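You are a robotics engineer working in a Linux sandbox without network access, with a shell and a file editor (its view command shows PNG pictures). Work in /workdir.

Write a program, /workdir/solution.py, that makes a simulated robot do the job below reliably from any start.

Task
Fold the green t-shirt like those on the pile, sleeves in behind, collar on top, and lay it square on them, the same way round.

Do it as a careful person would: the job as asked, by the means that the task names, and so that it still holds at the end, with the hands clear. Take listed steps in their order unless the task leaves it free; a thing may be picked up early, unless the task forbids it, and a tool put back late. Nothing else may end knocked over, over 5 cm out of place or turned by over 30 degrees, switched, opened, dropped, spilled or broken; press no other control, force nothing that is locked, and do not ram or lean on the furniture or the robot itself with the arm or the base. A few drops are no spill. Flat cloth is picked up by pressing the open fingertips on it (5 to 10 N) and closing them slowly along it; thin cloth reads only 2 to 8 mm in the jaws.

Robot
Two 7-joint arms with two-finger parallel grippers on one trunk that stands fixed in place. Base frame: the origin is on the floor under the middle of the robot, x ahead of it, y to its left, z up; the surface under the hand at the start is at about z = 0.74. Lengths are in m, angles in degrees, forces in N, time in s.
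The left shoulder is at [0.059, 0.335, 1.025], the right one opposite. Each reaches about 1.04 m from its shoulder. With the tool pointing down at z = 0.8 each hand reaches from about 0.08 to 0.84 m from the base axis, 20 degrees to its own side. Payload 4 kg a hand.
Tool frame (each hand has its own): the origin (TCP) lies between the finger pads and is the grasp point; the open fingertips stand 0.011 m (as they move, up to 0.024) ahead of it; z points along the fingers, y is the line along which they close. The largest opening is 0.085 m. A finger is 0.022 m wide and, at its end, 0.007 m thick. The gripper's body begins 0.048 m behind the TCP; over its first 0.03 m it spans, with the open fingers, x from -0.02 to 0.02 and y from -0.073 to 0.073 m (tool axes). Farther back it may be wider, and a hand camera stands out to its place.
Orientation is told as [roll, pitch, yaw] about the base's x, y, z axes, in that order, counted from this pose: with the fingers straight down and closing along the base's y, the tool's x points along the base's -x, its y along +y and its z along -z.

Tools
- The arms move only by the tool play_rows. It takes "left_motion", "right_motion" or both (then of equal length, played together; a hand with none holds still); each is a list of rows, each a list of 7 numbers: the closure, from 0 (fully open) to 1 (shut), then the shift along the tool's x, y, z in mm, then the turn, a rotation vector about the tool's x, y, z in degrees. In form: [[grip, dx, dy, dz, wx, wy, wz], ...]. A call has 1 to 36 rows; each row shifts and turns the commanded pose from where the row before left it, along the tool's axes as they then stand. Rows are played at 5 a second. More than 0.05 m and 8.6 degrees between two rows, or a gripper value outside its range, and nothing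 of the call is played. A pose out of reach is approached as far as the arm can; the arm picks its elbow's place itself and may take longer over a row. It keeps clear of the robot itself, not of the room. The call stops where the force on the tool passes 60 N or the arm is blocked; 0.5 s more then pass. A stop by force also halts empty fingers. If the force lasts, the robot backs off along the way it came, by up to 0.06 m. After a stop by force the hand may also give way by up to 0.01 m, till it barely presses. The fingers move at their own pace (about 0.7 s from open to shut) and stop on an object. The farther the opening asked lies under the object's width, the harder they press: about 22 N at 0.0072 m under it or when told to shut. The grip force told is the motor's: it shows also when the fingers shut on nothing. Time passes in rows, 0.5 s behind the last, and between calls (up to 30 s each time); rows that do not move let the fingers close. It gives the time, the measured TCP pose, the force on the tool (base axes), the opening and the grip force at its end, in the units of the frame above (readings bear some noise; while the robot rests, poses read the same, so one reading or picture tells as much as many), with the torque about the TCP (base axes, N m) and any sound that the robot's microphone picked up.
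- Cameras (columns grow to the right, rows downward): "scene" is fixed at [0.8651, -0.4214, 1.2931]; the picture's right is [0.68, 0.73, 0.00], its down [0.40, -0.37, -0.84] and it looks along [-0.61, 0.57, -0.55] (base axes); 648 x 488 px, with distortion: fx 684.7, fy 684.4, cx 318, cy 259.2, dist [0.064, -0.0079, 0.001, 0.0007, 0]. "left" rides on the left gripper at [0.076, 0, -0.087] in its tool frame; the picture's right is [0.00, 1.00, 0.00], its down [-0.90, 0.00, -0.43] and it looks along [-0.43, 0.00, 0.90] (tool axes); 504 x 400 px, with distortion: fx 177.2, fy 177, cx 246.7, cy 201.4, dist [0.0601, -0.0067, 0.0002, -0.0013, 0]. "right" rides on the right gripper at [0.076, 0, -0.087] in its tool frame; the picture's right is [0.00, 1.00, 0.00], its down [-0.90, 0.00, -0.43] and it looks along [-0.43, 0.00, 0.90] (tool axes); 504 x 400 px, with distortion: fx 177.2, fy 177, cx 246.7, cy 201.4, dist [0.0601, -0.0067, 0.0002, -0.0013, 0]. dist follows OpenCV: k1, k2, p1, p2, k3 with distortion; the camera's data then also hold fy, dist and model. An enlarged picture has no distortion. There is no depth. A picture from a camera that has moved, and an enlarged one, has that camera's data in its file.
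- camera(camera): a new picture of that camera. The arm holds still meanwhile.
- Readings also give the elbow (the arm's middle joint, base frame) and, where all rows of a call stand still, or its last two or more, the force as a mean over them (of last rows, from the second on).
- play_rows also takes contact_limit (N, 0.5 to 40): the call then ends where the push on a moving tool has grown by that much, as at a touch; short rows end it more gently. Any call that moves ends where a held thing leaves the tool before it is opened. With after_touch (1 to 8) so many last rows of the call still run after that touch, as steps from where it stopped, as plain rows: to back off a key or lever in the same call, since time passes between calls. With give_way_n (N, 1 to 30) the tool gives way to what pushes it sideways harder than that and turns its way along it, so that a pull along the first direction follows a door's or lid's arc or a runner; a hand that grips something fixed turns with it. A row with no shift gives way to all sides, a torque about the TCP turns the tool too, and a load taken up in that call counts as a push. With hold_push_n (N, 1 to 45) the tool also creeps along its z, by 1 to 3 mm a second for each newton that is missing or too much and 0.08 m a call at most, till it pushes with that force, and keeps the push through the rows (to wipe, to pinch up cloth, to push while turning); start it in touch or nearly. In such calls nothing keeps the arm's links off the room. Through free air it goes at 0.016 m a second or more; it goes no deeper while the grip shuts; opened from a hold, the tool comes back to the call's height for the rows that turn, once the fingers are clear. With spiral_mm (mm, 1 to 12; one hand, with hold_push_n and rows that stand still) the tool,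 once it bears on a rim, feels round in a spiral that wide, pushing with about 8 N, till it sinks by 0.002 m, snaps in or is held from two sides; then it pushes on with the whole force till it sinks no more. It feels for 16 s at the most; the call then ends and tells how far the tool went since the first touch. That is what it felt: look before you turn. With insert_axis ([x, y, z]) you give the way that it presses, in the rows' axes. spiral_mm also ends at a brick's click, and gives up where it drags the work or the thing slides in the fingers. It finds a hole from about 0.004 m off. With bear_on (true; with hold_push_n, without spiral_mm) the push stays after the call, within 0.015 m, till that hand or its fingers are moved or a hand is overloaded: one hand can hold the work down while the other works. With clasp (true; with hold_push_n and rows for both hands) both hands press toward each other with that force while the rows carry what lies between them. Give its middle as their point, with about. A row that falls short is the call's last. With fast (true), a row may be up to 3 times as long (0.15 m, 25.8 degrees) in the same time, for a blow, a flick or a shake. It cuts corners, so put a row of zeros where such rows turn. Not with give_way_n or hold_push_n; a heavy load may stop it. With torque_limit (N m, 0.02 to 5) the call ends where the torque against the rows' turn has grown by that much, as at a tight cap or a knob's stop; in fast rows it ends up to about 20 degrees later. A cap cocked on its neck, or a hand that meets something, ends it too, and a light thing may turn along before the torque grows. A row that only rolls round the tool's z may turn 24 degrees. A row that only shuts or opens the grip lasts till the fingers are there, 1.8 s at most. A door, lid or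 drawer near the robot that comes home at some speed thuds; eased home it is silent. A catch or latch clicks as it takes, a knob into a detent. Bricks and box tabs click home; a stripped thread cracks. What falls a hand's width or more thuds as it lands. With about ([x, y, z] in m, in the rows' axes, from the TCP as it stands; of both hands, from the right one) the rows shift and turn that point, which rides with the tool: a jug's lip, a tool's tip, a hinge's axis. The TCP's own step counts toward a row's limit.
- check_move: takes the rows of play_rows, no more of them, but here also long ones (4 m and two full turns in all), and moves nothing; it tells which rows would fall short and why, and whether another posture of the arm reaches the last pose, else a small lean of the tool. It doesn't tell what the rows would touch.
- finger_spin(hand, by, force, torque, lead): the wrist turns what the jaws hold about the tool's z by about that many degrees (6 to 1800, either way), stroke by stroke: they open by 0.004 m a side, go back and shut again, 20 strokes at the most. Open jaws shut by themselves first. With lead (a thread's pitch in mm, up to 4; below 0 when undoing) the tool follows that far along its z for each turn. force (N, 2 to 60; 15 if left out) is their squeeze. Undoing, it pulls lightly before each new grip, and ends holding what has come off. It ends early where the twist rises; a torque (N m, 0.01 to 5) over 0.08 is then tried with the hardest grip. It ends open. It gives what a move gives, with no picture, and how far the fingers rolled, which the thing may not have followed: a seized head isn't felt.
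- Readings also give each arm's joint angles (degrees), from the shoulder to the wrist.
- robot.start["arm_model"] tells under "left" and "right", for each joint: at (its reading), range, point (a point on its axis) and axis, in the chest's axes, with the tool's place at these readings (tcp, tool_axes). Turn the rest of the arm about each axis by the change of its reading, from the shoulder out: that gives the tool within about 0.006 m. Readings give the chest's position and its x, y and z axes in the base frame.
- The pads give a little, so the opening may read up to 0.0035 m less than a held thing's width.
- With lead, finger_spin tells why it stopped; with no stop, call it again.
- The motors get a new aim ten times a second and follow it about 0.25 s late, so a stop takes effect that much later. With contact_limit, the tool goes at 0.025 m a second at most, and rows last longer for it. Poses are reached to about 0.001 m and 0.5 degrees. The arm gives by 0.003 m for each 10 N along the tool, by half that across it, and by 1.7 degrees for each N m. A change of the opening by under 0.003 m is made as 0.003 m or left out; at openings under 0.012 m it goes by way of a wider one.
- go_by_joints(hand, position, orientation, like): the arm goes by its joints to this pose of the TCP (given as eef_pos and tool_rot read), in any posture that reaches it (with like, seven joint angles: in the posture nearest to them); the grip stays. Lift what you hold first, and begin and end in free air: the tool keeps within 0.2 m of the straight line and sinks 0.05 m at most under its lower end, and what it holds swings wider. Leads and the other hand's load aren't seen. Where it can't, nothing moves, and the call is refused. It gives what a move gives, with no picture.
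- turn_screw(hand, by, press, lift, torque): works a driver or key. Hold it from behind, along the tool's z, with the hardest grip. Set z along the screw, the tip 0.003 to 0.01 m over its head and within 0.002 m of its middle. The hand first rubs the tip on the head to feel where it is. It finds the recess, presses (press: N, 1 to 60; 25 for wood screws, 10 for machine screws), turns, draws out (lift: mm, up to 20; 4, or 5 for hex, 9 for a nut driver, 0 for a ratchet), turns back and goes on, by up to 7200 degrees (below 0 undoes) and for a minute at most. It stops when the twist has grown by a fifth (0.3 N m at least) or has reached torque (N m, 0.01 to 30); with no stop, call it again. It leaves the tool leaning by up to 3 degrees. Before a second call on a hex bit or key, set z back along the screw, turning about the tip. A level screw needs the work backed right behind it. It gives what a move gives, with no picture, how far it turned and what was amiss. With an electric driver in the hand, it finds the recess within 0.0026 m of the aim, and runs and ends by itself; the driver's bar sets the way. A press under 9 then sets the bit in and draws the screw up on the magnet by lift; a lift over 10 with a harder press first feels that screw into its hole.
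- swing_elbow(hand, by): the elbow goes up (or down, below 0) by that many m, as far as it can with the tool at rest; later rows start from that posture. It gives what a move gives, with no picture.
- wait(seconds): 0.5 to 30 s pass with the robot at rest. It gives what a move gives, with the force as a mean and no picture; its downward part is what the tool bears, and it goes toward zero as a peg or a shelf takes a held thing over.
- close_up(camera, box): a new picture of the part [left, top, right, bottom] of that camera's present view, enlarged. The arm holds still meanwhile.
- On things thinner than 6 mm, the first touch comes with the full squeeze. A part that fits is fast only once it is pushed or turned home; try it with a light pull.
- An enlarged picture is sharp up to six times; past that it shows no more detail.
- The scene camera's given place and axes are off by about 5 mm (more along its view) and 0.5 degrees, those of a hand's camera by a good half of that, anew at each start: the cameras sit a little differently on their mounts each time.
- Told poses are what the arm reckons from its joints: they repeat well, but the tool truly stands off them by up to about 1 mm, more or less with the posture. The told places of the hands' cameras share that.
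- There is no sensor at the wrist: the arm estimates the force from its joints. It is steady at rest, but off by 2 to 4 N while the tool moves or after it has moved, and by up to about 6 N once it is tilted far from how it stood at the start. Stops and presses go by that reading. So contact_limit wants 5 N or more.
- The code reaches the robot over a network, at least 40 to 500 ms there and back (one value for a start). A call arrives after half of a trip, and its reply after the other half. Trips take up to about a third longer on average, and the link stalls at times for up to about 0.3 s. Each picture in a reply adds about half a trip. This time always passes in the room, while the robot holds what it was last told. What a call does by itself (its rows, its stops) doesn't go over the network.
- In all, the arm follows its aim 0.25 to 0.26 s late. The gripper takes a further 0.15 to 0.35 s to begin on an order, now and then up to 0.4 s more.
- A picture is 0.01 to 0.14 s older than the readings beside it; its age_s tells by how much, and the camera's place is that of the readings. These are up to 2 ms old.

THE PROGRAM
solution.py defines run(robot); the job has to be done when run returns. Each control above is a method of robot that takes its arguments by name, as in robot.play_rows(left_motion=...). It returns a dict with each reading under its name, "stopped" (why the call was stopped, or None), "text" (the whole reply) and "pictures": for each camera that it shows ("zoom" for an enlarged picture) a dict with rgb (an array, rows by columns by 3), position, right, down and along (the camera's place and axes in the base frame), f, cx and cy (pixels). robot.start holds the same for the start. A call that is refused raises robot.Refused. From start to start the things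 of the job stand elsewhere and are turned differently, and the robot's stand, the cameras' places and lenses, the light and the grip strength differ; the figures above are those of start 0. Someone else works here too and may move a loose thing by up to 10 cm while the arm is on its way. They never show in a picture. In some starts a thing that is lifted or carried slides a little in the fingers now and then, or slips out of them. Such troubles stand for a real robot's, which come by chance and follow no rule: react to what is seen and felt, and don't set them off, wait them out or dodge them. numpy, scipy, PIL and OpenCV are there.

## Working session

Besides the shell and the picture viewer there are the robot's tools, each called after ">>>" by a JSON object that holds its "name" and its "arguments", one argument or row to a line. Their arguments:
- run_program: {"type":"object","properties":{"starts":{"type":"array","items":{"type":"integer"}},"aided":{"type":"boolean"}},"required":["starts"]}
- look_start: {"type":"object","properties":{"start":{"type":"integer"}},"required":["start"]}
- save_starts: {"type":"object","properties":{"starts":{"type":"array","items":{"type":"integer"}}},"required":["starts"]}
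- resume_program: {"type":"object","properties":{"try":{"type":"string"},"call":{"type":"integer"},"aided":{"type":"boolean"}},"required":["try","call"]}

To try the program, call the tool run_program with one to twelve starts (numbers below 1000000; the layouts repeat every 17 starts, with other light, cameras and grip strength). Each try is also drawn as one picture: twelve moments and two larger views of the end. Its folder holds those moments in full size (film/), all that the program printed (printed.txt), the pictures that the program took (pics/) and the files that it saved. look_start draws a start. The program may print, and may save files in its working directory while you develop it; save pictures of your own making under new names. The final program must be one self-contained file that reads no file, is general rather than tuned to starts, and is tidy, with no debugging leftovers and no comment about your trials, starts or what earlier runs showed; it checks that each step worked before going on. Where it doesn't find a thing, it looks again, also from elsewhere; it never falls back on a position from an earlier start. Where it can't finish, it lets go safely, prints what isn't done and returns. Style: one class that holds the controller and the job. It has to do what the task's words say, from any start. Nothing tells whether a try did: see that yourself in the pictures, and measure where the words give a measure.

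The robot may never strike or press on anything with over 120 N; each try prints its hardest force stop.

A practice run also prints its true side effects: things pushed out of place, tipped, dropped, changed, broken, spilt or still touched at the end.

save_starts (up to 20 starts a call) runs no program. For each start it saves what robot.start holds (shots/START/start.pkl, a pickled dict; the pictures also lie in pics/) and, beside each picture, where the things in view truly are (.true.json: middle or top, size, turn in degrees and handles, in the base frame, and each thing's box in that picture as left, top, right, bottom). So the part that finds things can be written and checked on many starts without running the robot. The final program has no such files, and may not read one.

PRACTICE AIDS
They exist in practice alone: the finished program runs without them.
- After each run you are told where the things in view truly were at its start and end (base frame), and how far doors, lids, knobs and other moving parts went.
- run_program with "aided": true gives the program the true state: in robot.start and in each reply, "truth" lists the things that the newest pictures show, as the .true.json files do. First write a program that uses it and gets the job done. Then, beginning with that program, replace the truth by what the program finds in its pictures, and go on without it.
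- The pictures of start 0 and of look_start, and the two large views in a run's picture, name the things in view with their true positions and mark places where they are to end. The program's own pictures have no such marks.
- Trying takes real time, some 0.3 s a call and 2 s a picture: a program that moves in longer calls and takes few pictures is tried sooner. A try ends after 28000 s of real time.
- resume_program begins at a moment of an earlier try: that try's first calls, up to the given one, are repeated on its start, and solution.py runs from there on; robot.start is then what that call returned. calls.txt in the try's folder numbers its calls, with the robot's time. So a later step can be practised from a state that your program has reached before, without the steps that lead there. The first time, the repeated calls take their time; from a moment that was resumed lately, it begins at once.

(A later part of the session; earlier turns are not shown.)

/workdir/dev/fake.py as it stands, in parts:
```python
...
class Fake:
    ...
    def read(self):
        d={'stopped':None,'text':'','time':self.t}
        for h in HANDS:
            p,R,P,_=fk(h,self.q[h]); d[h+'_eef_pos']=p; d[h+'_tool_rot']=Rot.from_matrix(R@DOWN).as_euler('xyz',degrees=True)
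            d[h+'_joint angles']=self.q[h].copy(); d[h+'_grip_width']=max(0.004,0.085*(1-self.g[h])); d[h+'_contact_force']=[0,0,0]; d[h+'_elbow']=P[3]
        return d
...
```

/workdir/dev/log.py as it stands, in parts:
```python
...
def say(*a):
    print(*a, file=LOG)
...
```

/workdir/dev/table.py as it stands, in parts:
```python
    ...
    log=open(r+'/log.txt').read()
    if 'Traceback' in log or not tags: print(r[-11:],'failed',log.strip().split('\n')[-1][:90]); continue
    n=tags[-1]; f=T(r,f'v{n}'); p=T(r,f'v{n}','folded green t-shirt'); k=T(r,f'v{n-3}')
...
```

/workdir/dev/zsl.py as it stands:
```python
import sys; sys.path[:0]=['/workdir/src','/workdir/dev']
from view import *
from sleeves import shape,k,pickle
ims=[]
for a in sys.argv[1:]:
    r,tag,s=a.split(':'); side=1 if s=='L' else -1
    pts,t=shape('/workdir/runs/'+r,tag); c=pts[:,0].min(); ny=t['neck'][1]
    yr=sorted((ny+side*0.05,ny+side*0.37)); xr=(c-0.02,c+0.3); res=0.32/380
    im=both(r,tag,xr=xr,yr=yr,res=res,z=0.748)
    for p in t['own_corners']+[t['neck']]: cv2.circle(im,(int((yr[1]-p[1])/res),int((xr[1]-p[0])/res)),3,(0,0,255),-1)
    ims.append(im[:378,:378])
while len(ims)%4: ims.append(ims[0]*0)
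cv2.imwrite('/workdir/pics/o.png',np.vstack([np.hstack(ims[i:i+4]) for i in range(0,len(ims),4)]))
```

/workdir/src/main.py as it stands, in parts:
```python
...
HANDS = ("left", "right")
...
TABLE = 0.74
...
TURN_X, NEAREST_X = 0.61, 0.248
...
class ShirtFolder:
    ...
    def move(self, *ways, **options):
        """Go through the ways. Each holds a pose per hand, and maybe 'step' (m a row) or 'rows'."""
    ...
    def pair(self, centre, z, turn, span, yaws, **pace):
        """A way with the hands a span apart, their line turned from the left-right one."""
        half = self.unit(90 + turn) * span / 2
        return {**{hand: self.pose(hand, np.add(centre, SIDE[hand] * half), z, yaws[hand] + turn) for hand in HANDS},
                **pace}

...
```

>>> {"name": "run_program", "arguments": {
  "starts": [69,70,71,76,63,80,57,42,81,82,83,84],
  "aided": true
}}

```text
start 69: the program ran to its end; ended at 263 s after 95 calls; force stops 0; side effects: none; picture: runs/024_start69/film.png
truly, at the start (base frame, m): green t-shirt middle [0.415, -0.084, 0.753], its own corners (two of the hem, then the upper outer ends) [[0.589, -0.326, 0.742], [0.628, 0.093, 0.741], [0.315, 0.182, 0.75], [0.284, -0.305, 0.777]], the middle of its top edge [0.281, -0.06, 0.742], 45% lying open; small martini glass middle [0.567, -0.445, 0.796], turned 90.0 degrees; folded green t-shirt middle [0.423, 0.376, 0.769], turned -89.0 degrees; carafe stopper middle [0.56, -0.518, 0.758], turned 90.0 degrees; folded green t-shirt middle [0.441, 0.381, 0.749], turned -91.0 degrees; small holder middle [0.56, -0.546, 0.746], turned -90.0 degrees; atomiser cap middle [0.56, -0.572, 0.764], turned 90.0 degrees; napkin middle [0.379, -0.545, 0.74], its own corners [[0.245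, -0.409, 0.741], [0.241, -0.669, 0.742], [0.504, -0.676, 0.741], [0.508, -0.416, 0.741]], 100% lying open
truly, at the end (base frame, m): green t-shirt middle [0.4, 0.37, 0.794], its own corners (two of the hem, then the upper outer ends) [[0.545, 0.451, 0.781], [0.517, 0.285, 0.781], [0.458, 0.364, 0.805], [0.499, 0.377, 0.801]], the middle of its top edge [0.581, 0.368, 0.781], 30% lying open; folded green t-shirt middle [0.423, 0.376, 0.769], turned -89.0 degrees; small martini glass middle [0.567, -0.445, 0.796], turned 90.0 degrees
The shirt lies folded on the pile.

start 70: the program ran to its end; ended at 257 s after 101 calls; force stops 0; side effects: none; picture: runs/024_start70/film.png
truly, at the start (base frame, m): green t-shirt middle [0.42, -0.125, 0.753], its own corners (two of the hem, then the upper outer ends) [[0.604, -0.359, 0.742], [0.624, 0.061, 0.741], [0.308, 0.136, 0.751], [0.299, -0.351, 0.777]], the middle of its top edge [0.284, -0.107, 0.742], 45% lying open; small martini glass middle [0.567, -0.495, 0.796], turned 90.0 degrees; carafe stopper middle [0.56, -0.568, 0.758], turned 90.0 degrees; small holder middle [0.56, -0.596, 0.746], turned -90.0 degrees; atomiser cap middle [0.56, -0.622, 0.764], turned 90.0 degrees; napkin middle [0.379, -0.595, 0.74], its own corners [[0.245, -0.459, 0.741], [0.241, -0.719, 0.742], [0.504, -0.726, 0.741], [0.508, -0.466, 0.741]], 100% lying open; folded green t-shirt middle [0.409, 0.33, 0.769], turned -88.0 degrees; folded green t-shirt middle [0.425, 0.336, 0.749], turned -90.0 degrees; copper cup middle [0.567, -0.696, 0.761], turned 90.0 degrees
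truly, at the end (base frame, m): green t-shirt middle [0.388, 0.332, 0.792], its own corners (two of the hem, then the upper outer ends) [[0.509, 0.435, 0.781], [0.541, 0.255, 0.795], [0.455, 0.317, 0.791], [0.46, 0.341, 0.799]], the middle of its top edge [0.57, 0.353, 0.781], 30% lying open; folded green t-shirt middle [0.409, 0.33, 0.769], turned -88.0 degrees; folded green t-shirt middle [0.425, 0.336, 0.749], turned -90.0 degrees
The shirt lies folded on the pile.

start 71: the program ran to its end; ended at 305 s after 130 calls; force stops 0; side effects: none; picture: runs/024_start71/film.png
truly, at the start (base frame, m): green t-shirt middle [0.497, -0.049, 0.753], its own corners (two of the hem, then the upper outer ends) [[0.69, -0.276, 0.742], [0.697, 0.148, 0.741], [0.376, 0.208, 0.75], [0.385, -0.28, 0.777]], the middle of its top edge [0.361, -0.036, 0.742], 45% lying open; small martini glass middle [0.617, -0.395, 0.796], turned 90.0 degrees; folded green t-shirt middle [0.474, 0.426, 0.769], turned -89.0 degrees; folded green t-shirt middle [0.491, 0.431, 0.749], turned -91.0 degrees; carafe stopper middle [0.61, -0.468, 0.758], turned 90.0 degrees; napkin middle [0.428, -0.495, 0.74], its own corners [[0.295, -0.359, 0.741], [0.291, -0.619, 0.742], [0.554, -0.626, 0.741], [0.558, -0.366, 0.741]], 100% lying open; small holder middle [0.61, -0.496, 0.746], turned -90.0 degrees; atomiser cap middle [0.61, -0.522, 0.764], turned 90.0 degrees
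truly, at the end (base frame, m): green t-shirt middle [0.461, 0.448, 0.792], its own corners (two of the hem, then the upper outer ends) [[0.574, 0.573, 0.784], [0.59, 0.373, 0.792], [0.556, 0.431, 0.788], [0.548, 0.603, 0.785]], the middle of its top edge [0.65, 0.45, 0.781], 31% lying open; small martini glass middle [0.617, -0.395, 0.796], turned 90.0 degrees
The shirt lies folded on the pile.

start 76: the program ran to its end; ended at 247 s after 100 calls; force stops 0; side effects: none; picture: runs/024_start76/film.png
truly, at the start (base frame, m): green t-shirt middle [0.42, 0.023, 0.753], its own corners (two of the hem, then the upper outer ends) [[0.624, -0.194, 0.742], [0.606, 0.226, 0.741], [0.285, 0.273, 0.75], [0.32, -0.213, 0.778]], the middle of its top edge [0.283, 0.028, 0.742], 45% lying open; small martini glass middle [0.567, -0.345, 0.796], turned 90.0 degrees; carafe stopper middle [0.56, -0.418, 0.758], turned 90.0 degrees; folded green t-shirt middle [0.415, 0.482, 0.769], turned -89.0 degrees; small holder middle [0.56, -0.446, 0.746], turned -90.0 degrees; atomiser cap middle [0.56, -0.472, 0.764], turned 90.0 degrees; folded green t-shirt middle [0.433, 0.488, 0.749], turned -91.0 degrees; napkin middle [0.378, -0.445, 0.74], its own corners [[0.245, -0.309, 0.741], [0.241, -0.569, 0.742], [0.504, -0.576, 0.741], [0.508, -0.316, 0.741]], 100% lying open
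truly, at the end (base frame, m): green t-shirt middle [0.388, 0.494, 0.794], its own corners (two of the hem, then the upper outer ends) [[0.505, 0.559, 0.781], [0.535, 0.433, 0.786], [0.479, 0.473, 0.785], [0.465, 0.505, 0.791]], the middle of its top edge [0.578, 0.514, 0.781], 29% lying open; folded green t-shirt middle [0.416, 0.485, 0.769], turned -88.0 degrees; folded green t-shirt middle [0.433, 0.488, 0.749], turned -91.0 degrees
The shirt lies folded on the pile.

start 63: the program ran to its end; ended at 247 s after 97 calls; force stops 0; side effects: none; picture: runs/024_start63/film.png
truly, at the start (base frame, m): green t-shirt middle [0.556, 0.073, 0.753], its own corners (two of the hem, then the upper outer ends) [[0.743, -0.158, 0.742], [0.757, 0.263, 0.741], [0.44, 0.333, 0.751], [0.438, -0.154, 0.778]], the middle of its top edge [0.42, 0.089, 0.742], 45% lying open; folded green t-shirt middle [0.524, 0.526, 0.769], turned -89.0 degrees; folded green t-shirt middle [0.541, 0.531, 0.749], turned -91.0 degrees; small martini glass middle [0.667, -0.295, 0.796], turned 90.0 degrees; napkin middle [0.478, -0.395, 0.74], its own corners [[0.345, -0.259, 0.741], [0.341, -0.519, 0.742], [0.604, -0.526, 0.741], [0.608, -0.266, 0.741]], 100% lying open; carafe stopper middle [0.66, -0.368, 0.758], turned 90.0 degrees
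truly, at the end (base frame, m): green t-shirt middle [0.488, 0.525, 0.792], its own corners (two of the hem, then the upper outer ends) [[0.591, 0.646, 0.788], [0.668, 0.45, 0.791], [0.55, 0.531, 0.788], [0.565, 0.574, 0.79]], the middle of its top edge [0.674, 0.508, 0.782], 29% lying open; small martini glass middle [0.667, -0.295, 0.796], turned 90.0 degrees; folded green t-shirt middle [0.523, 0.526, 0.769], turned -89.0 degrees; napkin middle [0.478, -0.395, 0.74], its own corners [[0.345, -0.259, 0.741], [0.341, -0.519, 0.742], [0.604, -0.526, 0.741], [0.608, -0.266, 0.741]], 100% lying open; folded green t-shirt middle [0.541, 0.531, 0.749], turned -91.0 degrees; carafe stopper middle [0.66, -0.368, 0.758], turned 90.0 degrees
The shirt lies folded on the pile.

start 80: the program ran to its end; ended at 273 s after 120 calls; force stops 0; side effects: none; picture: runs/024_start80/film.png
truly, at the start (base frame, m): green t-shirt middle [0.556, 0.073, 0.753], its own corners (two of the hem, then the upper outer ends) [[0.743, -0.158, 0.742], [0.757, 0.263, 0.741], [0.44, 0.333, 0.751], [0.438, -0.154, 0.778]], the middle of its top edge [0.42, 0.089, 0.742], 45% lying open; small martini glass middle [0.667, -0.295, 0.796], turned 90.0 degrees; folded green t-shirt middle [0.524, 0.526, 0.769], turned -89.0 degrees; folded green t-shirt middle [0.541, 0.531, 0.749], turned -91.0 degrees; carafe stopper middle [0.66, -0.368, 0.758], turned 90.0 degrees; napkin middle [0.478, -0.395, 0.74], its own corners [[0.345, -0.259, 0.741], [0.341, -0.519, 0.742], [0.604, -0.526, 0.741], [0.608, -0.266, 0.741]], 100% lying open; small holder middle [0.66, -0.396, 0.746], turned -90.0 degrees; atomiser cap middle [0.66, -0.422, 0.764], turned 90.0 degrees
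truly, at the end (base frame, m): green t-shirt middle [0.505, 0.505, 0.791], its own corners (two of the hem, then the upper outer ends) [[0.671, 0.605, 0.781], [0.649, 0.427, 0.787], [0.576, 0.494, 0.784], [0.545, 0.669, 0.785]], the middle of its top edge [0.679, 0.507, 0.781], 30% lying open; small martini glass middle [0.667, -0.295, 0.796], turned 90.0 degrees
Stopped: the shirt stands out over the pile's edges. Not done: having it square on the pile.

start 57: the program ran to its end; ended at 239 s after 96 calls; force stops 0; side effects: none; picture: runs/024_start57/film.png
truly, at the start (base frame, m): green t-shirt middle [0.402, -0.023, 0.753], its own corners (two of the hem, then the upper outer ends) [[0.601, -0.244, 0.742], [0.595, 0.18, 0.741], [0.272, 0.23, 0.751], [0.296, -0.257, 0.777]], the middle of its top edge [0.265, -0.014, 0.742], 45% lying open; small martini glass middle [0.567, -0.395, 0.796], turned 90.0 degrees; folded green t-shirt middle [0.424, 0.426, 0.769], turned -89.0 degrees; folded green t-shirt middle [0.441, 0.431, 0.749], turned -91.0 degrees; carafe stopper middle [0.56, -0.468, 0.758], turned 90.0 degrees; small holder middle [0.56, -0.496, 0.746], turned -90.0 degrees; laundry basket middle [0.78, 0.44, 0.777], turned -90.0 degrees; atomiser cap middle [0.56, -0.522, 0.764], turned 90.0 degrees; napkin middle [0.378, -0.495, 0.74], its own corners [[0.245, -0.359, 0.741], [0.241, -0.619, 0.742], [0.504, -0.626, 0.741], [0.508, -0.366, 0.741]], 100% lying open
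truly, at the end (base frame, m): green t-shirt middle [0.398, 0.416, 0.793], its own corners (two of the hem, then the upper outer ends) [[0.541, 0.479, 0.781], [0.508, 0.342, 0.781], [0.449, 0.385, 0.796], [0.494, 0.427, 0.803]], the middle of its top edge [0.584, 0.411, 0.781], 29% lying open; small martini glass middle [0.567, -0.395, 0.796], turned 90.0 degrees; folded green t-shirt middle [0.423, 0.426, 0.769], turned -89.0 degrees; folded green t-shirt middle [0.441, 0.431, 0.749], turned -91.0 degrees
The shirt lies folded on the pile.

start 42: the program ran to its end; ended at 244 s after 95 calls; force stops 0; side effects: none; picture: runs/024_start42/film.png
truly, at the start (base frame, m): green t-shirt middle [0.42, 0.023, 0.753], its own corners (two of the hem, then the upper outer ends) [[0.624, -0.194, 0.742], [0.606, 0.226, 0.741], [0.285, 0.273, 0.75], [0.32, -0.213, 0.778]], the middle of its top edge [0.283, 0.028, 0.742], 45% lying open; folded green t-shirt middle [0.415, 0.482, 0.769], turned -89.0 degrees; folded green t-shirt middle [0.433, 0.488, 0.749], turned -91.0 degrees; small martini glass middle [0.567, -0.345, 0.796], turned 90.0 degrees; laundry basket middle [0.78, 0.49, 0.777], turned -90.0 degrees; carafe stopper middle [0.56, -0.418, 0.758], turned 90.0 degrees
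truly, at the end (base frame, m): green t-shirt middle [0.404, 0.488, 0.795], its own corners (two of the hem, then the upper outer ends) [[0.524, 0.559, 0.781], [0.508, 0.375, 0.787], [0.444, 0.497, 0.784], [0.484, 0.504, 0.794]], the middle of its top edge [0.606, 0.496, 0.781], 30% lying open; small martini glass middle [0.567, -0.345, 0.796], turned 90.0 degrees; folded green t-shirt middle [0.415, 0.482, 0.769], turned -89.0 degrees; folded green t-shirt middle [0.433, 0.488, 0.749], turned -91.0 degrees
The shirt lies folded on the pile.

start 81: the program ran to its end; ended at 247 s after 102 calls; force stops 0; side effects: none; picture: runs/024_start81/film.png
truly, at the start (base frame, m): green t-shirt middle [0.404, 0.051, 0.753], its own corners (two of the hem, then the upper outer ends) [[0.599, -0.174, 0.742], [0.599, 0.246, 0.741], [0.279, 0.305, 0.752], [0.294, -0.182, 0.776]], the middle of its top edge [0.267, 0.062, 0.743], 45% lying open; small martini glass middle [0.567, -0.345, 0.796], turned 90.0 degrees; carafe stopper middle [0.56, -0.418, 0.758], turned 90.0 degrees; folded green t-shirt middle [0.423, 0.476, 0.769], turned -89.0 degrees; small holder middle [0.56, -0.446, 0.746], turned -90.0 degrees; folded green t-shirt middle [0.44, 0.481, 0.749], turned -91.0 degrees; atomiser cap middle [0.56, -0.472, 0.764], turned 90.0 degrees; napkin middle [0.379, -0.445, 0.74], its own corners [[0.245, -0.309, 0.741], [0.241, -0.569, 0.742], [0.504, -0.576, 0.741], [0.508, -0.316, 0.741]], 100% lying open; copper cup middle [0.567, -0.546, 0.761], turned 90.0 degrees
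truly, at the end (base frame, m): green t-shirt middle [0.41, 0.475, 0.794], its own corners (two of the hem, then the upper outer ends) [[0.556, 0.539, 0.781], [0.558, 0.414, 0.781], [0.495, 0.469, 0.792], [0.49, 0.497, 0.79]], the middle of its top edge [0.586, 0.483, 0.781], 28% lying open; small martini glass middle [0.567, -0.345, 0.796], turned 90.0 degrees; folded green t-shirt middle [0.423, 0.476, 0.769], turned -89.0 degrees; folded green t-shirt middle [0.44, 0.481, 0.749], turned -91.0 degrees
The shirt lies folded on the pile.

start 82: the program ran to its end; ended at 259 s after 97 calls; force stops 0; side effects: none; picture: runs/024_start82/film.png
truly, at the start (base frame, m): green t-shirt middle [0.414, 0.036, 0.753], its own corners (two of the hem, then the upper outer ends) [[0.634, -0.165, 0.742], [0.584, 0.253, 0.741], [0.26, 0.276, 0.75], [0.332, -0.208, 0.778]], the middle of its top edge [0.276, 0.031, 0.742], 45% lying open; folded green t-shirt middle [0.424, 0.526, 0.769], turned -89.0 degrees; small martini glass middle [0.567, -0.295, 0.796], turned 90.0 degrees; folded green t-shirt middle [0.441, 0.531, 0.749], turned -91.0 degrees; carafe stopper middle [0.56, -0.368, 0.758], turned 90.0 degrees; laundry basket middle [0.78, 0.54, 0.777], turned -90.0 degrees; napkin middle [0.378, -0.395, 0.74], its own corners [[0.245, -0.259, 0.741], [0.241, -0.519, 0.742], [0.504, -0.526, 0.741], [0.508, -0.266, 0.741]], 100% lying open; small holder middle [0.56, -0.396, 0.746], turned -90.0 degrees; atomiser cap middle [0.56, -0.422, 0.764], turned 90.0 degrees
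truly, at the end (base frame, m): green t-shirt middle [0.403, 0.507, 0.792], its own corners (two of the hem, then the upper outer ends) [[0.532, 0.566, 0.781], [0.541, 0.425, 0.792], [0.468, 0.512, 0.794], [0.474, 0.676, 0.777]], the middle of its top edge [0.598, 0.488, 0.781], 31% lying open; small martini glass middle [0.567, -0.295, 0.796], turned 90.0 degrees
Stopped: the shirt stands out over the pile's edges. Not done: having it square on the pile.

start 83: the program ran to its end; ended at 266 s after 93 calls; force stops 0; side effects: none; picture: runs/024_start83/film.png
truly, at the start (base frame, m): green t-shirt middle [0.453, -0.142, 0.753], its own corners (two of the hem, then the upper outer ends) [[0.653, -0.363, 0.742], [0.644, 0.058, 0.741], [0.324, 0.112, 0.75], [0.348, -0.376, 0.777]], the middle of its top edge [0.317, -0.133, 0.742], 45% lying open; small martini glass middle [0.567, -0.495, 0.796], turned 90.0 degrees; carafe stopper middle [0.56, -0.568, 0.758], turned 90.0 degrees; atomiser cap middle [0.56, -0.622, 0.764], turned 90.0 degrees; small holder middle [0.56, -0.596, 0.746], turned -90.0 degrees; folded green t-shirt middle [0.421, 0.33, 0.769], turned -89.0 degrees; napkin middle [0.379, -0.595, 0.74], its own corners [[0.245, -0.459, 0.741], [0.241, -0.719, 0.742], [0.504, -0.726, 0.741], [0.508, -0.466, 0.741]], 100% lying open; folded green t-shirt middle [0.438, 0.335, 0.749], turned -92.0 degrees; copper cup middle [0.567, -0.696, 0.761], turned 90.0 degrees
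truly, at the end (base frame, m): green t-shirt middle [0.389, 0.323, 0.794], its own corners (two of the hem, then the upper outer ends) [[0.529, 0.403, 0.781], [0.525, 0.25, 0.781], [0.455, 0.304, 0.789], [0.475, 0.331, 0.797]], the middle of its top edge [0.581, 0.309, 0.781], 29% lying open; folded green t-shirt middle [0.421, 0.33, 0.769], turned -89.0 degrees; folded green t-shirt middle [0.438, 0.335, 0.749], turned -92.0 degrees
The shirt lies folded on the pile.

start 84: the program ran to its end; ended at 264 s after 95 calls; force stops 0; side effects: none; picture: runs/024_start84/film.png
truly, at the start (base frame, m): green t-shirt middle [0.404, 0.101, 0.753], its own corners (two of the hem, then the upper outer ends) [[0.599, -0.124, 0.742], [0.599, 0.296, 0.741], [0.279, 0.355, 0.752], [0.294, -0.132, 0.776]], the middle of its top edge [0.267, 0.111, 0.743], 45% lying open; folded green t-shirt middle [0.415, 0.533, 0.769], turned -89.0 degrees; folded green t-shirt middle [0.432, 0.538, 0.749], turned -92.0 degrees; laundry basket middle [0.78, 0.54, 0.777], turned -90.0 degrees; small martini glass middle [0.567, -0.295, 0.796], turned 90.0 degrees
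truly, at the end (base frame, m): green t-shirt middle [0.395, 0.531, 0.794], its own corners (two of the hem, then the upper outer ends) [[0.51, 0.576, 0.782], [0.54, 0.465, 0.797], [0.479, 0.501, 0.801], [0.481, 0.536, 0.808]], the middle of its top edge [0.579, 0.521, 0.781], 29% lying open; small martini glass middle [0.567, -0.295, 0.796], turned 90.0 degrees; folded green t-shirt middle [0.415, 0.533, 0.769], turned -89.0 degrees; napkin middle [0.378, -0.395, 0.74], its own corners [[0.245, -0.259, 0.741], [0.241, -0.519, 0.742], [0.504, -0.526, 0.741], [0.508, -0.266, 0.741]], 100% lying open; folded green t-shirt middle [0.432, 0.538, 0.749], turned -92.0 degrees
The shirt lies folded on the pile.
```

```bash
cd /workdir && sed -i "s/tags=sorted(int(re.search(r'v(\\\\d+)_',f).group(1)) for f in glob.glob(r+'\/v\*_left.pkl'))/tags=sorted(int(re.search(r'v(\\\\d+)[a-z]?_',f).group(1)) for f in glob.glob(r+'\/v*_left.pkl'))/; s/if 'Traceback' in log or not tags/if 10 not in tags/" dev/table.py && python3 dev/table.py 024; python3 dev/final.py 024; for r in runs/024*; do echo $r $(ls $r | grep -E "v[0-9]+[a-z]_left" | tr '\n' ' '); done; python3 dev/stages.py 024 v4:0.2:0.96:0.38 v6:0.22:0.97:0.38:0.755
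```

```text
024_start42 pk 0.341x0.273 hemgap  67 hang w 077 071 | neck [191  11] hem [110  75] [  91 -109] corn [-157  144] [-162 -132] [ 163 -131] [152 136] top 0.828 | 0.369x0.284
024_start57 pk 0.333x0.264 hemgap  31 hang w 075 104 | neck [161 -18] hem [119  51] [ 84 -85] corn [-175  128] [-183 -138] [ 124 -155] [150 115] top 0.817 | 0.352x0.284
024_start63 pk 0.340x0.276 hemgap  52 hang w 112 080 | neck [151 -21] hem [ 70 119] [144 -79] corn [-197  137] [-177 -150] [ 144 -132] [119 125] top 0.828 | 0.365x0.294
024_start69 pk 0.328x0.279 hemgap  78 hang w 080 070 | neck [158 -11] hem [123  73] [ 92 -93] corn [-178  131] [-186 -142] [ 124 -147] [142 131] top 0.822 | 0.351x0.292
024_start70 pk 0.327x0.288 hemgap  66 hang w 077 065 | neck [162  17] hem [104 101] [129 -80] corn [-181  125] [-164 -152] [ 123 -151] [113 150] top 0.829 | 0.352x0.303
024_start76 pk 0.335x0.277 hemgap  32 hang w 109 068 | neck [163  23] hem [92 71] [117 -56] corn [-190  135] [-165 -138] [ 157 -105] [123 152] top 0.82 | 0.360x0.279
024_start80 pk 0.322x0.290 hemgap  75 hang w 104 077 | neck [156 -22] hem [149  76] [ 124 -101] corn [-173  109] [-168 -170] [ 142 -178] [132 125] top 0.816 | 0.348x0.300
024_start81 pk 0.324x0.264 hemgap  61 hang w 069 084 | neck [163   4] hem [134  61] [134 -64] corn [-172 -122] [ 145 -139] [162 126] [-161  132] top 0.816 | 0.344x0.273
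024_start82 pk 0.333x0.293 hemgap  54 hang w 072 076 | neck [174 -41] hem [110  38] [ 116 -103] corn [-176  120] [-171 -165] [ 146 -155] [146  96] top 0.823 | 0.367x0.304
024_start83 pk 0.343x0.281 hemgap  49 hang w 072 084 | neck [160 -24] hem [109  71] [103 -82] corn [-185  129] [-190 -143] [ 129 -139] [148 111] top 0.817 | 0.354x0.276
024_start84 pk 0.330x0.284 hemgap  17 hang w 079 065 | neck [164 -15] hem [96 41] [124 -70] corn [-172  139] [-168 -133] [ 124 -163] [132 120] top 0.822 | 0.354x0.286
024_start42 L+13 R+2 far+23 near+0 295x375 (279x352)
024_start57 L-6 R+16 far-3 near+9 286x356 (276x350)
024_start63 L+27 R+14 far-5 near+24 318x369 (275x351)
024_start69 L+2 R+19 far-4 near+9 297x354 (275x350)
024_start70 L+27 R+16 far+0 near+13 320x364 (277x351)
024_start71 L+30 R+12 far+14 near+7 317x369 (274x347)
024_start76 L+19 R+0 far+1 near+21 298x375 (278x352)
024_start80 L+4 R+39 far-6 near+4 321x350 (277x352)
024_start81 L+0 R+9 far+2 near+1 284x351 (273x347)
024_start82 L+7 R+33 far+4 near+8 317x363 (275x350)
024_start83 L+0 R+15 far-7 near+21 288x362 (273x347)
024_start84 L+0 R+17 far-3 near+9 295x356 (276x350)
runs/024_start42 v10a_left.pkl v1a_left.pkl v3a_left.pkl v9a_left.pkl
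runs/024_start57 v10a_left.pkl v1a_left.pkl v3a_left.pkl v9a_left.pkl
runs/024_start63 v10a_left.pkl v1a_left.pkl v3a_left.pkl v9a_left.pkl
runs/024_start69 v10a_left.pkl v1a_left.pkl v3a_left.pkl v9a_left.pkl
runs/024_start70 v10a_left.pkl v1a_left.pkl v3a_left.pkl v4a_left.pkl v9a_left.pkl
runs/024_start71 v10a_left.pkl v1a_left.pkl v3a_left.pkl v4a_left.pkl v4b_left.pkl v4c_left.pkl v5a_left.pkl v9a_left.pkl
runs/024_start76 v10a_left.pkl v1a_left.pkl v3a_left.pkl v4a_left.pkl v9a_left.pkl
runs/024_start80 v10a_left.pkl v1a_left.pkl v3a_left.pkl v4a_left.pkl v4b_left.pkl v4c_left.pkl v9a_left.pkl
runs/024_start81 v10a_left.pkl v1a_left.pkl v3a_left.pkl v4a_left.pkl v9a_left.pkl
runs/024_start82 v10a_left.pkl v1a_left.pkl v3a_left.pkl v9a_left.pkl
runs/024_start83 v10a_left.pkl v1a_left.pkl v3a_left.pkl v9a_left.pkl
runs/024_start84 v10a_left.pkl v1a_left.pkl v3a_left.pkl v9a_left.pkl
```

View /workdir/pics/o.png

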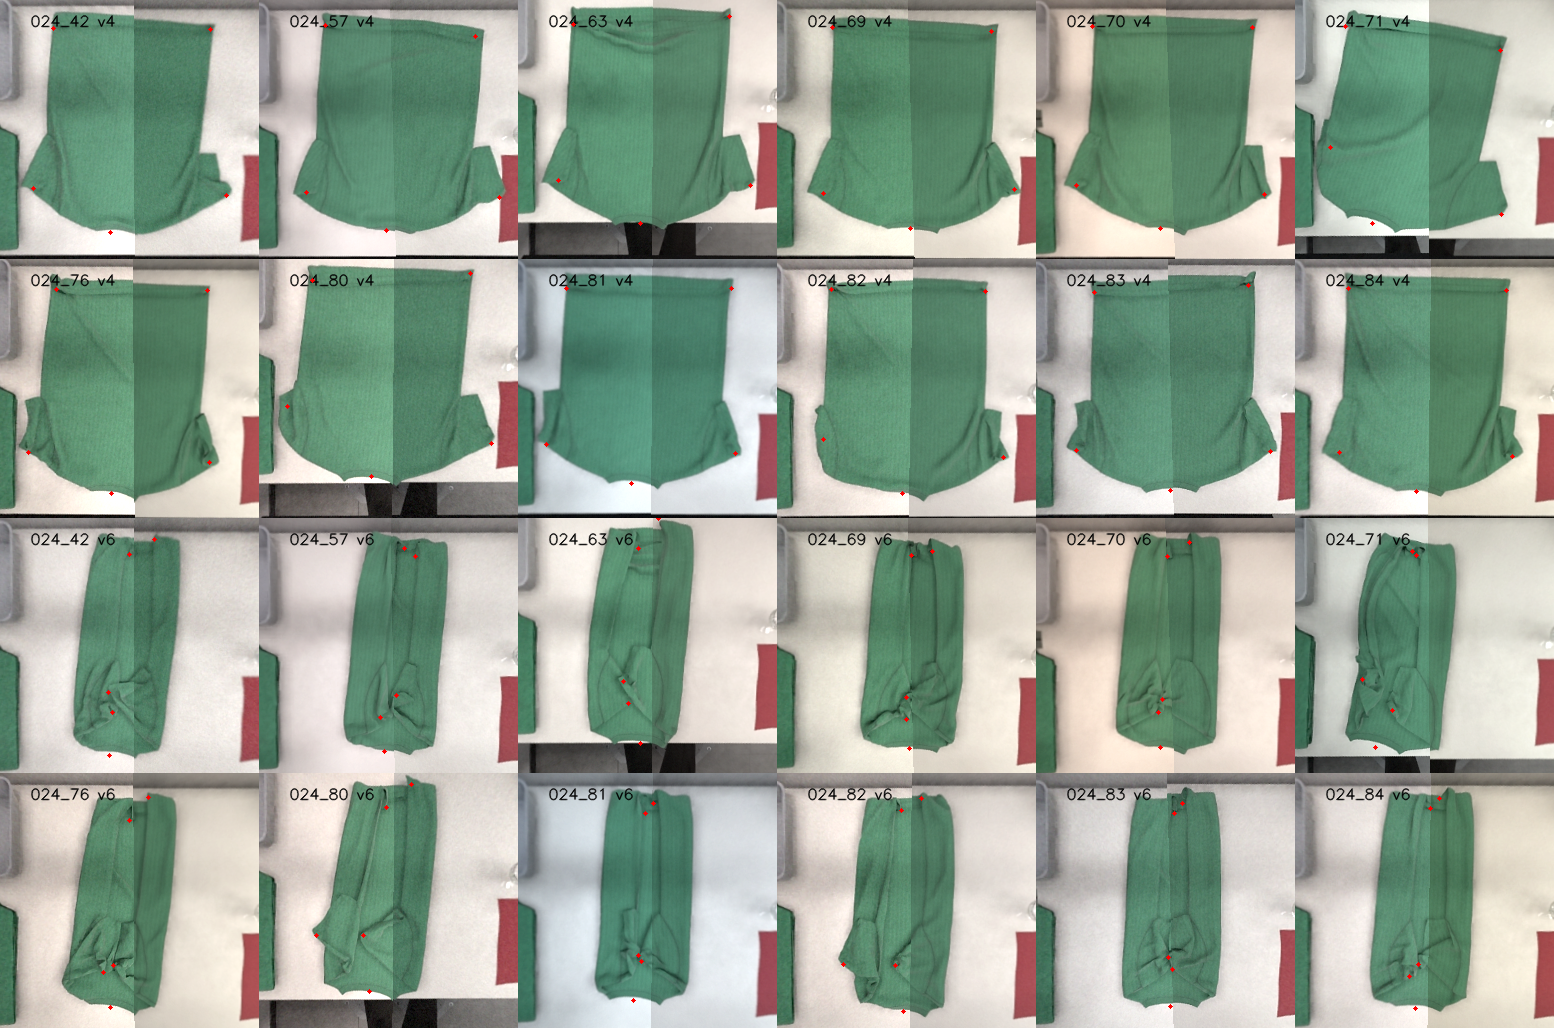

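View /workdir/pics/f.png

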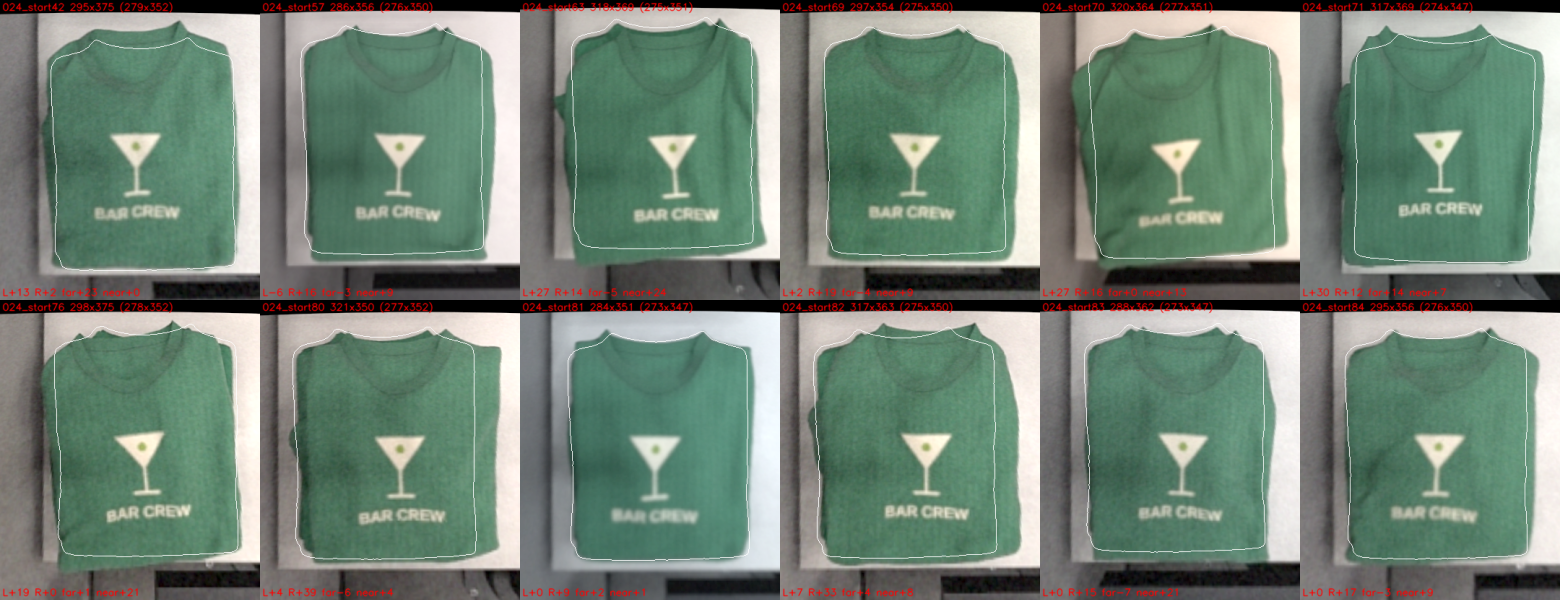

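```bash
cd /workdir && sed -n 1,45p runs/024_start82/calls.txt | cut -c1-150; ls runs/024_start82/film; grep -n "^spread" -A2 runs/024_start82/log.txt | cut -c1-200; python3 dev/zsl.py 024_start70:v4a:R 024_start70:v4:R 024_start76:v4a:L 024_start76:v4:L 024_start81:v4a:L 024_start81:v4:L 024_start80:v4a:L 024_start80:v4:L 024_start71:v4a:L 024_start71:v4b:L 024_start71:v4:L 024_start82:v4:L
```

```text
1 3.1 s play_rows
2 5.3 s go_by_joints
3 5.7 s camera
4 6.1 s camera
5 9.8 s play_rows
6 10.1 s camera
7 14.2 s play_rows
8 14.5 s camera
9 15.0 s camera
10 16.7 s play_rows
11 18.4 s play_rows
12 26.6 s play_rows
13 34.8 s play_rows
14 40.2 s play_rows
15 42.8 s play_rows
16 46.1 s play_rows
17 50.3 s go_by_joints
18 50.6 s camera
19 51.1 s camera
20 55.5 s play_rows
21 55.8 s camera
22 57.6 s play_rows
23 58.0 s camera
24 63.8 s play_rows
25 65.5 s play_rows
26 74.0 s play_rows
27 82.9 s play_rows
28 85.7 s play_rows
29 91.3 s play_rows
30 93.5 s play_rows
31 98.2 s play_rows
32 98.5 s camera
33 99.0 s camera
34 102.9 s play_rows
35 109.7 s go_by_joints
36 113.7 s go_by_joints
37 115.9 s play_rows
38 117.5 s play_rows
39 119.5 s play_rows
40 123.8 s play_rows
41 126.0 s play_rows
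42 126.3 s camera
43 126.8 s camera
44 129.3 s play_rows
45 134.3 s play_rows
00_0s.png
01_27s.png
02_40s.png
03_64s.png
04_91s.png
05_116s.png
06_134s.png
07_162s.png
08_201s.png
09_229s.png
10_242s.png
11_259s.png
48:spread t=63.8 real=355  
49-     L [0.31  0.146 0.84 ] [285   0   0] F [-1.3, 1.3, -0.6] w0.0448 [  28   18  -10  127    5   36 -147]
50-     R [0.751 0.135 0.844] [-125   15   20] F [0.7, 0.1, 0.8] w0.0448 [29 68 -6 28 -4 61 26]
--
57:spread t=85.7 real=619  
58-     L [0.247 0.273 1.402] [195  34 -12] F [-1.5, -3.1, -0.7] w0.0032 [ 19 -24   2  58   0 110 -33]
59-     R [ 0.248 -0.17   1.4  ] [-215   31   26] F [0.5, 1.9, 1.4] w0.0032 [ 31 -23  -1  62  -6 101 -70]
60:spread t=91.3 real=690  
61-     L [0.89  0.274 0.755] [195  21  -1] F [-2.7, -0.4, 1.4] w0.0032 [  6  75   9  27 -10  58 -16]
62-     R [ 0.892 -0.165  0.757] [-215   23    5] F [1.0, 0.9, -0.3] w0.0032 [ 12  76   7  25  -9  56 -43]
```

View /workdir/pics/o.png

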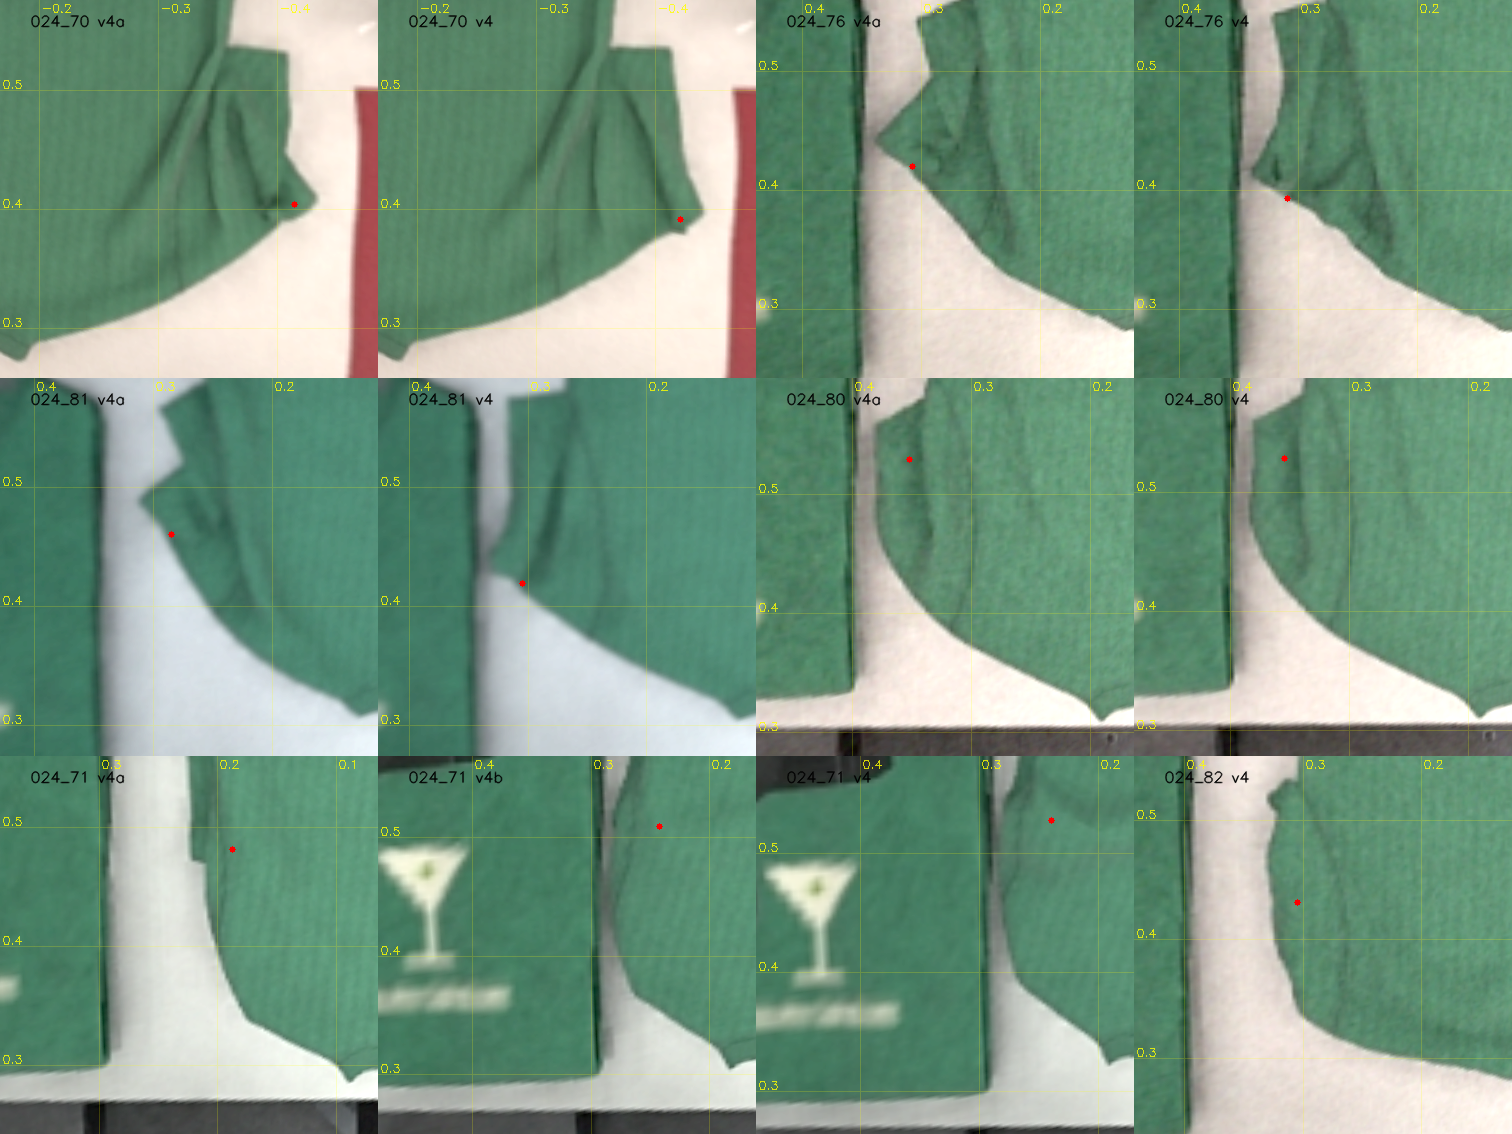

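```bash
cd /workdir && grep -h "== table" runs/024_start{82,71,80,76}/log.txt; cat > dev/expbase.py <<'E'

class Exp(Logged):
    n = 0
    def setup(self, table):
        self.wall, self.left_limit, self.right_limit, self.collar_x, *m = table; self.middle = np.array(m)
        self.yaws = {h: self.aim[h][3] for h in HANDS}
        self.span = np.linalg.norm(self.aim["left"][:2] - self.aim["right"][:2])
    def snap(self, label=""):
        self.n += 1
        r = self.robot.camera(camera="scene")
        im = np.ascontiguousarray(np.asarray(r["pictures"]["scene"]["rgb"])[..., ::-1])
        tr = r.get("truth") or []
        t = {t["name"]: t for t in (tr["things"] if isinstance(tr, dict) else tr)}.get("green t-shirt")
        if t: say("snap", self.n, label, r.get("time"), "L", t["own_corners"][3], "R", t["own_corners"][2], "neck", t["neck"])
        cv2.putText(im, "%d %s" % (self.n, label), (5, 25), 0, 0.9, (0, 0, 255), 2)
        cv2.imwrite("snap%02d.png" % self.n, im)
E
cat > dev/e20.py <<'E'
def run(robot):
    k = Exp(robot); k.setup(TABLE_)
    y = k.middle[1]
    for i in range(7):
        k.snap("hang"); 
    robot.wait(seconds=3); k.snap("rest"); k.snap("rest")
    hem = k.collar_x + 0.625
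    for x, h in ((NEAREST_X + .03, .595), (.34, .54), (.40, .48), (.47, .41), (hem - .31, .3)):
        k.move(k.pair((x, y), TABLE + h, 0, k.span, k.yaws)); k.snap("h%.2f" % h)
    k.move(*[k.pair((x, y), TABLE + h, 0, k.span, k.yaws) for x, h in ((hem - .045, .04), (hem, .015))]); k.snap("end")
E
cat > dev/snaps.py <<'E'
import sys,glob,cv2,numpy as np
fs=sorted(glob.glob(f'/workdir/runs/{sys.argv[1]}*/snap*.png')); cols=int(sys.argv[2]) if len(sys.argv)>2 else 5
if len(sys.argv)>3: fs=[fs[int(i)-1] for i in sys.argv[3:]]
W=1560//cols; ims=[cv2.resize(cv2.imread(f),(W,W*3//4),interpolation=cv2.INTER_AREA) for f in fs]
while len(ims)%cols: ims.append(ims[0]*0)
cv2.imwrite('/workdir/pics/t.png',np.vstack([np.hstack(ims[i:i+cols]) for i in range(0,len(ims),cols)]))
E
cat > dev/mkexp.sh <<'E'
#!/bin/bash
# mkexp.sh RUN exp.py
cd /workdir; (cat src/main.py dev/log.py dev/expbase.py; echo "TABLE_ = $(grep -h '== table' runs/$1/log.txt | tail -1 | sed 's/.*table//')"; cat dev/$2) > solution.py; python3 -c "import ast;ast.parse(open('solution.py').read())"
E
chmod +x dev/mkexp.sh; dev/mkexp.sh 024_start82 e20.py
```

```text
  == table [0.932, 0.39, -0.258, 0.265, 0.53, 0.051]
  == table [0.996, 0.298, -0.362, 0.265, 0.53, -0.047]
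  == table [1.032, 0.386, -0.258, 0.302, 0.562, 0.049]
  == table [0.94, 0.352, -0.314, 0.265, 0.53, 0.004]
```

>>> {"name": "resume_program", "arguments": {
  "try": "024_start82",
  "call": 28,
  "aided": true
}}

```text
start 82: the program ran to its end; ended at 109 s after 22 calls; force stops 0; side effects: crew shirt is still touched; picture: runs/025_start82/film.png
truly, at the start (base frame, m): green t-shirt middle [0.414, 0.036, 0.753], its own corners (two of the hem, then the upper outer ends) [[0.634, -0.165, 0.742], [0.584, 0.253, 0.741], [0.26, 0.276, 0.75], [0.332, -0.208, 0.778]], the middle of its top edge [0.276, 0.031, 0.742], 45% lying open; folded green t-shirt middle [0.424, 0.526, 0.769], turned -89.0 degrees; small martini glass middle [0.567, -0.295, 0.796], turned 90.0 degrees; folded green t-shirt middle [0.441, 0.531, 0.749], turned -91.0 degrees; carafe stopper middle [0.56, -0.368, 0.758], turned 90.0 degrees; laundry basket middle [0.78, 0.54, 0.777], turned -90.0 degrees; napkin middle [0.378, -0.395, 0.74], its own corners [[0.245, -0.259, 0.741], [0.241, -0.519, 0.742], [0.504, -0.526, 0.741], [0.508, -0.266, 0.741]], 100% lying open; small holder middle [0.56, -0.396, 0.746], turned -90.0 degrees; atomiser cap middle [0.56, -0.422, 0.764], turned 90.0 degrees
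truly, at the end (base frame, m): green t-shirt middle [0.573, 0.059, 0.746], its own corners (two of the hem, then the upper outer ends) [[0.873, 0.267, 0.745], [0.884, -0.173, 0.766], [0.369, -0.211, 0.758], [0.437, 0.321, 0.741]], the middle of its top edge [0.265, 0.07, 0.742], 87% lying open; laundry basket middle [0.78, 0.54, 0.777], turned -90.0 degrees; small martini glass middle [0.567, -0.295, 0.796], turned 90.0 degrees; carafe stopper middle [0.56, -0.368, 0.758], turned 90.0 degrees; small holder middle [0.56, -0.396, 0.746], turned -90.0 degrees; atomiser cap middle [0.56, -0.422, 0.764], turned 90.0 degrees
```

```bash
cd /workdir; grep snap runs/025_start82/log.txt; python3 dev/snaps.py 025 4 1 2 3 5 8 10 11 12 13 14 15
```

```text
snap 1 hang None L [0.296, 0.325, 0.872] R [0.252, -0.19, 0.858] neck [0.24, 0.074, 0.757]
snap 2 hang None L [0.27, 0.33, 0.872] R [0.241, -0.19, 0.858] neck [0.237, 0.074, 0.757]
snap 3 hang None L [0.288, 0.322, 0.871] R [0.247, -0.191, 0.858] neck [0.238, 0.074, 0.757]
snap 4 hang None L [0.31, 0.312, 0.872] R [0.253, -0.193, 0.858] neck [0.238, 0.074, 0.757]
snap 5 hang None L [0.315, 0.302, 0.872] R [0.25, -0.192, 0.858] neck [0.239, 0.074, 0.757]
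snap 6 hang None L [0.307, 0.306, 0.871] R [0.244, -0.19, 0.858] neck [0.238, 0.074, 0.757]
snap 7 hang None L [0.294, 0.319, 0.871] R [0.241, -0.19, 0.858] neck [0.237, 0.074, 0.757]
snap 8 rest None L [0.282, 0.329, 0.872] R [0.247, -0.191, 0.858] neck [0.239, 0.074, 0.757]
snap 9 rest None L [0.281, 0.327, 0.872] R [0.25, -0.192, 0.858] neck [0.239, 0.074, 0.757]
snap 10 h0.59 None L [0.326, 0.305, 0.804] R [0.279, -0.201, 0.792] neck [0.227, 0.069, 0.746]
snap 11 h0.54 None L [0.379, 0.299, 0.743] R [0.286, -0.206, 0.744] neck [0.227, 0.068, 0.746]
snap 12 h0.48 None L [0.374, 0.308, 0.741] R [0.285, -0.217, 0.748] neck [0.226, 0.068, 0.746]
snap 13 h0.41 None L [0.374, 0.308, 0.741] R [0.284, -0.217, 0.749] neck [0.226, 0.068, 0.746]
snap 14 h0.30 None L [0.374, 0.308, 0.741] R [0.285, -0.216, 0.751] neck [0.226, 0.068, 0.746]
snap 15 end None L [0.437, 0.321, 0.741] R [0.369, -0.211, 0.758] neck [0.265, 0.07, 0.742]
```

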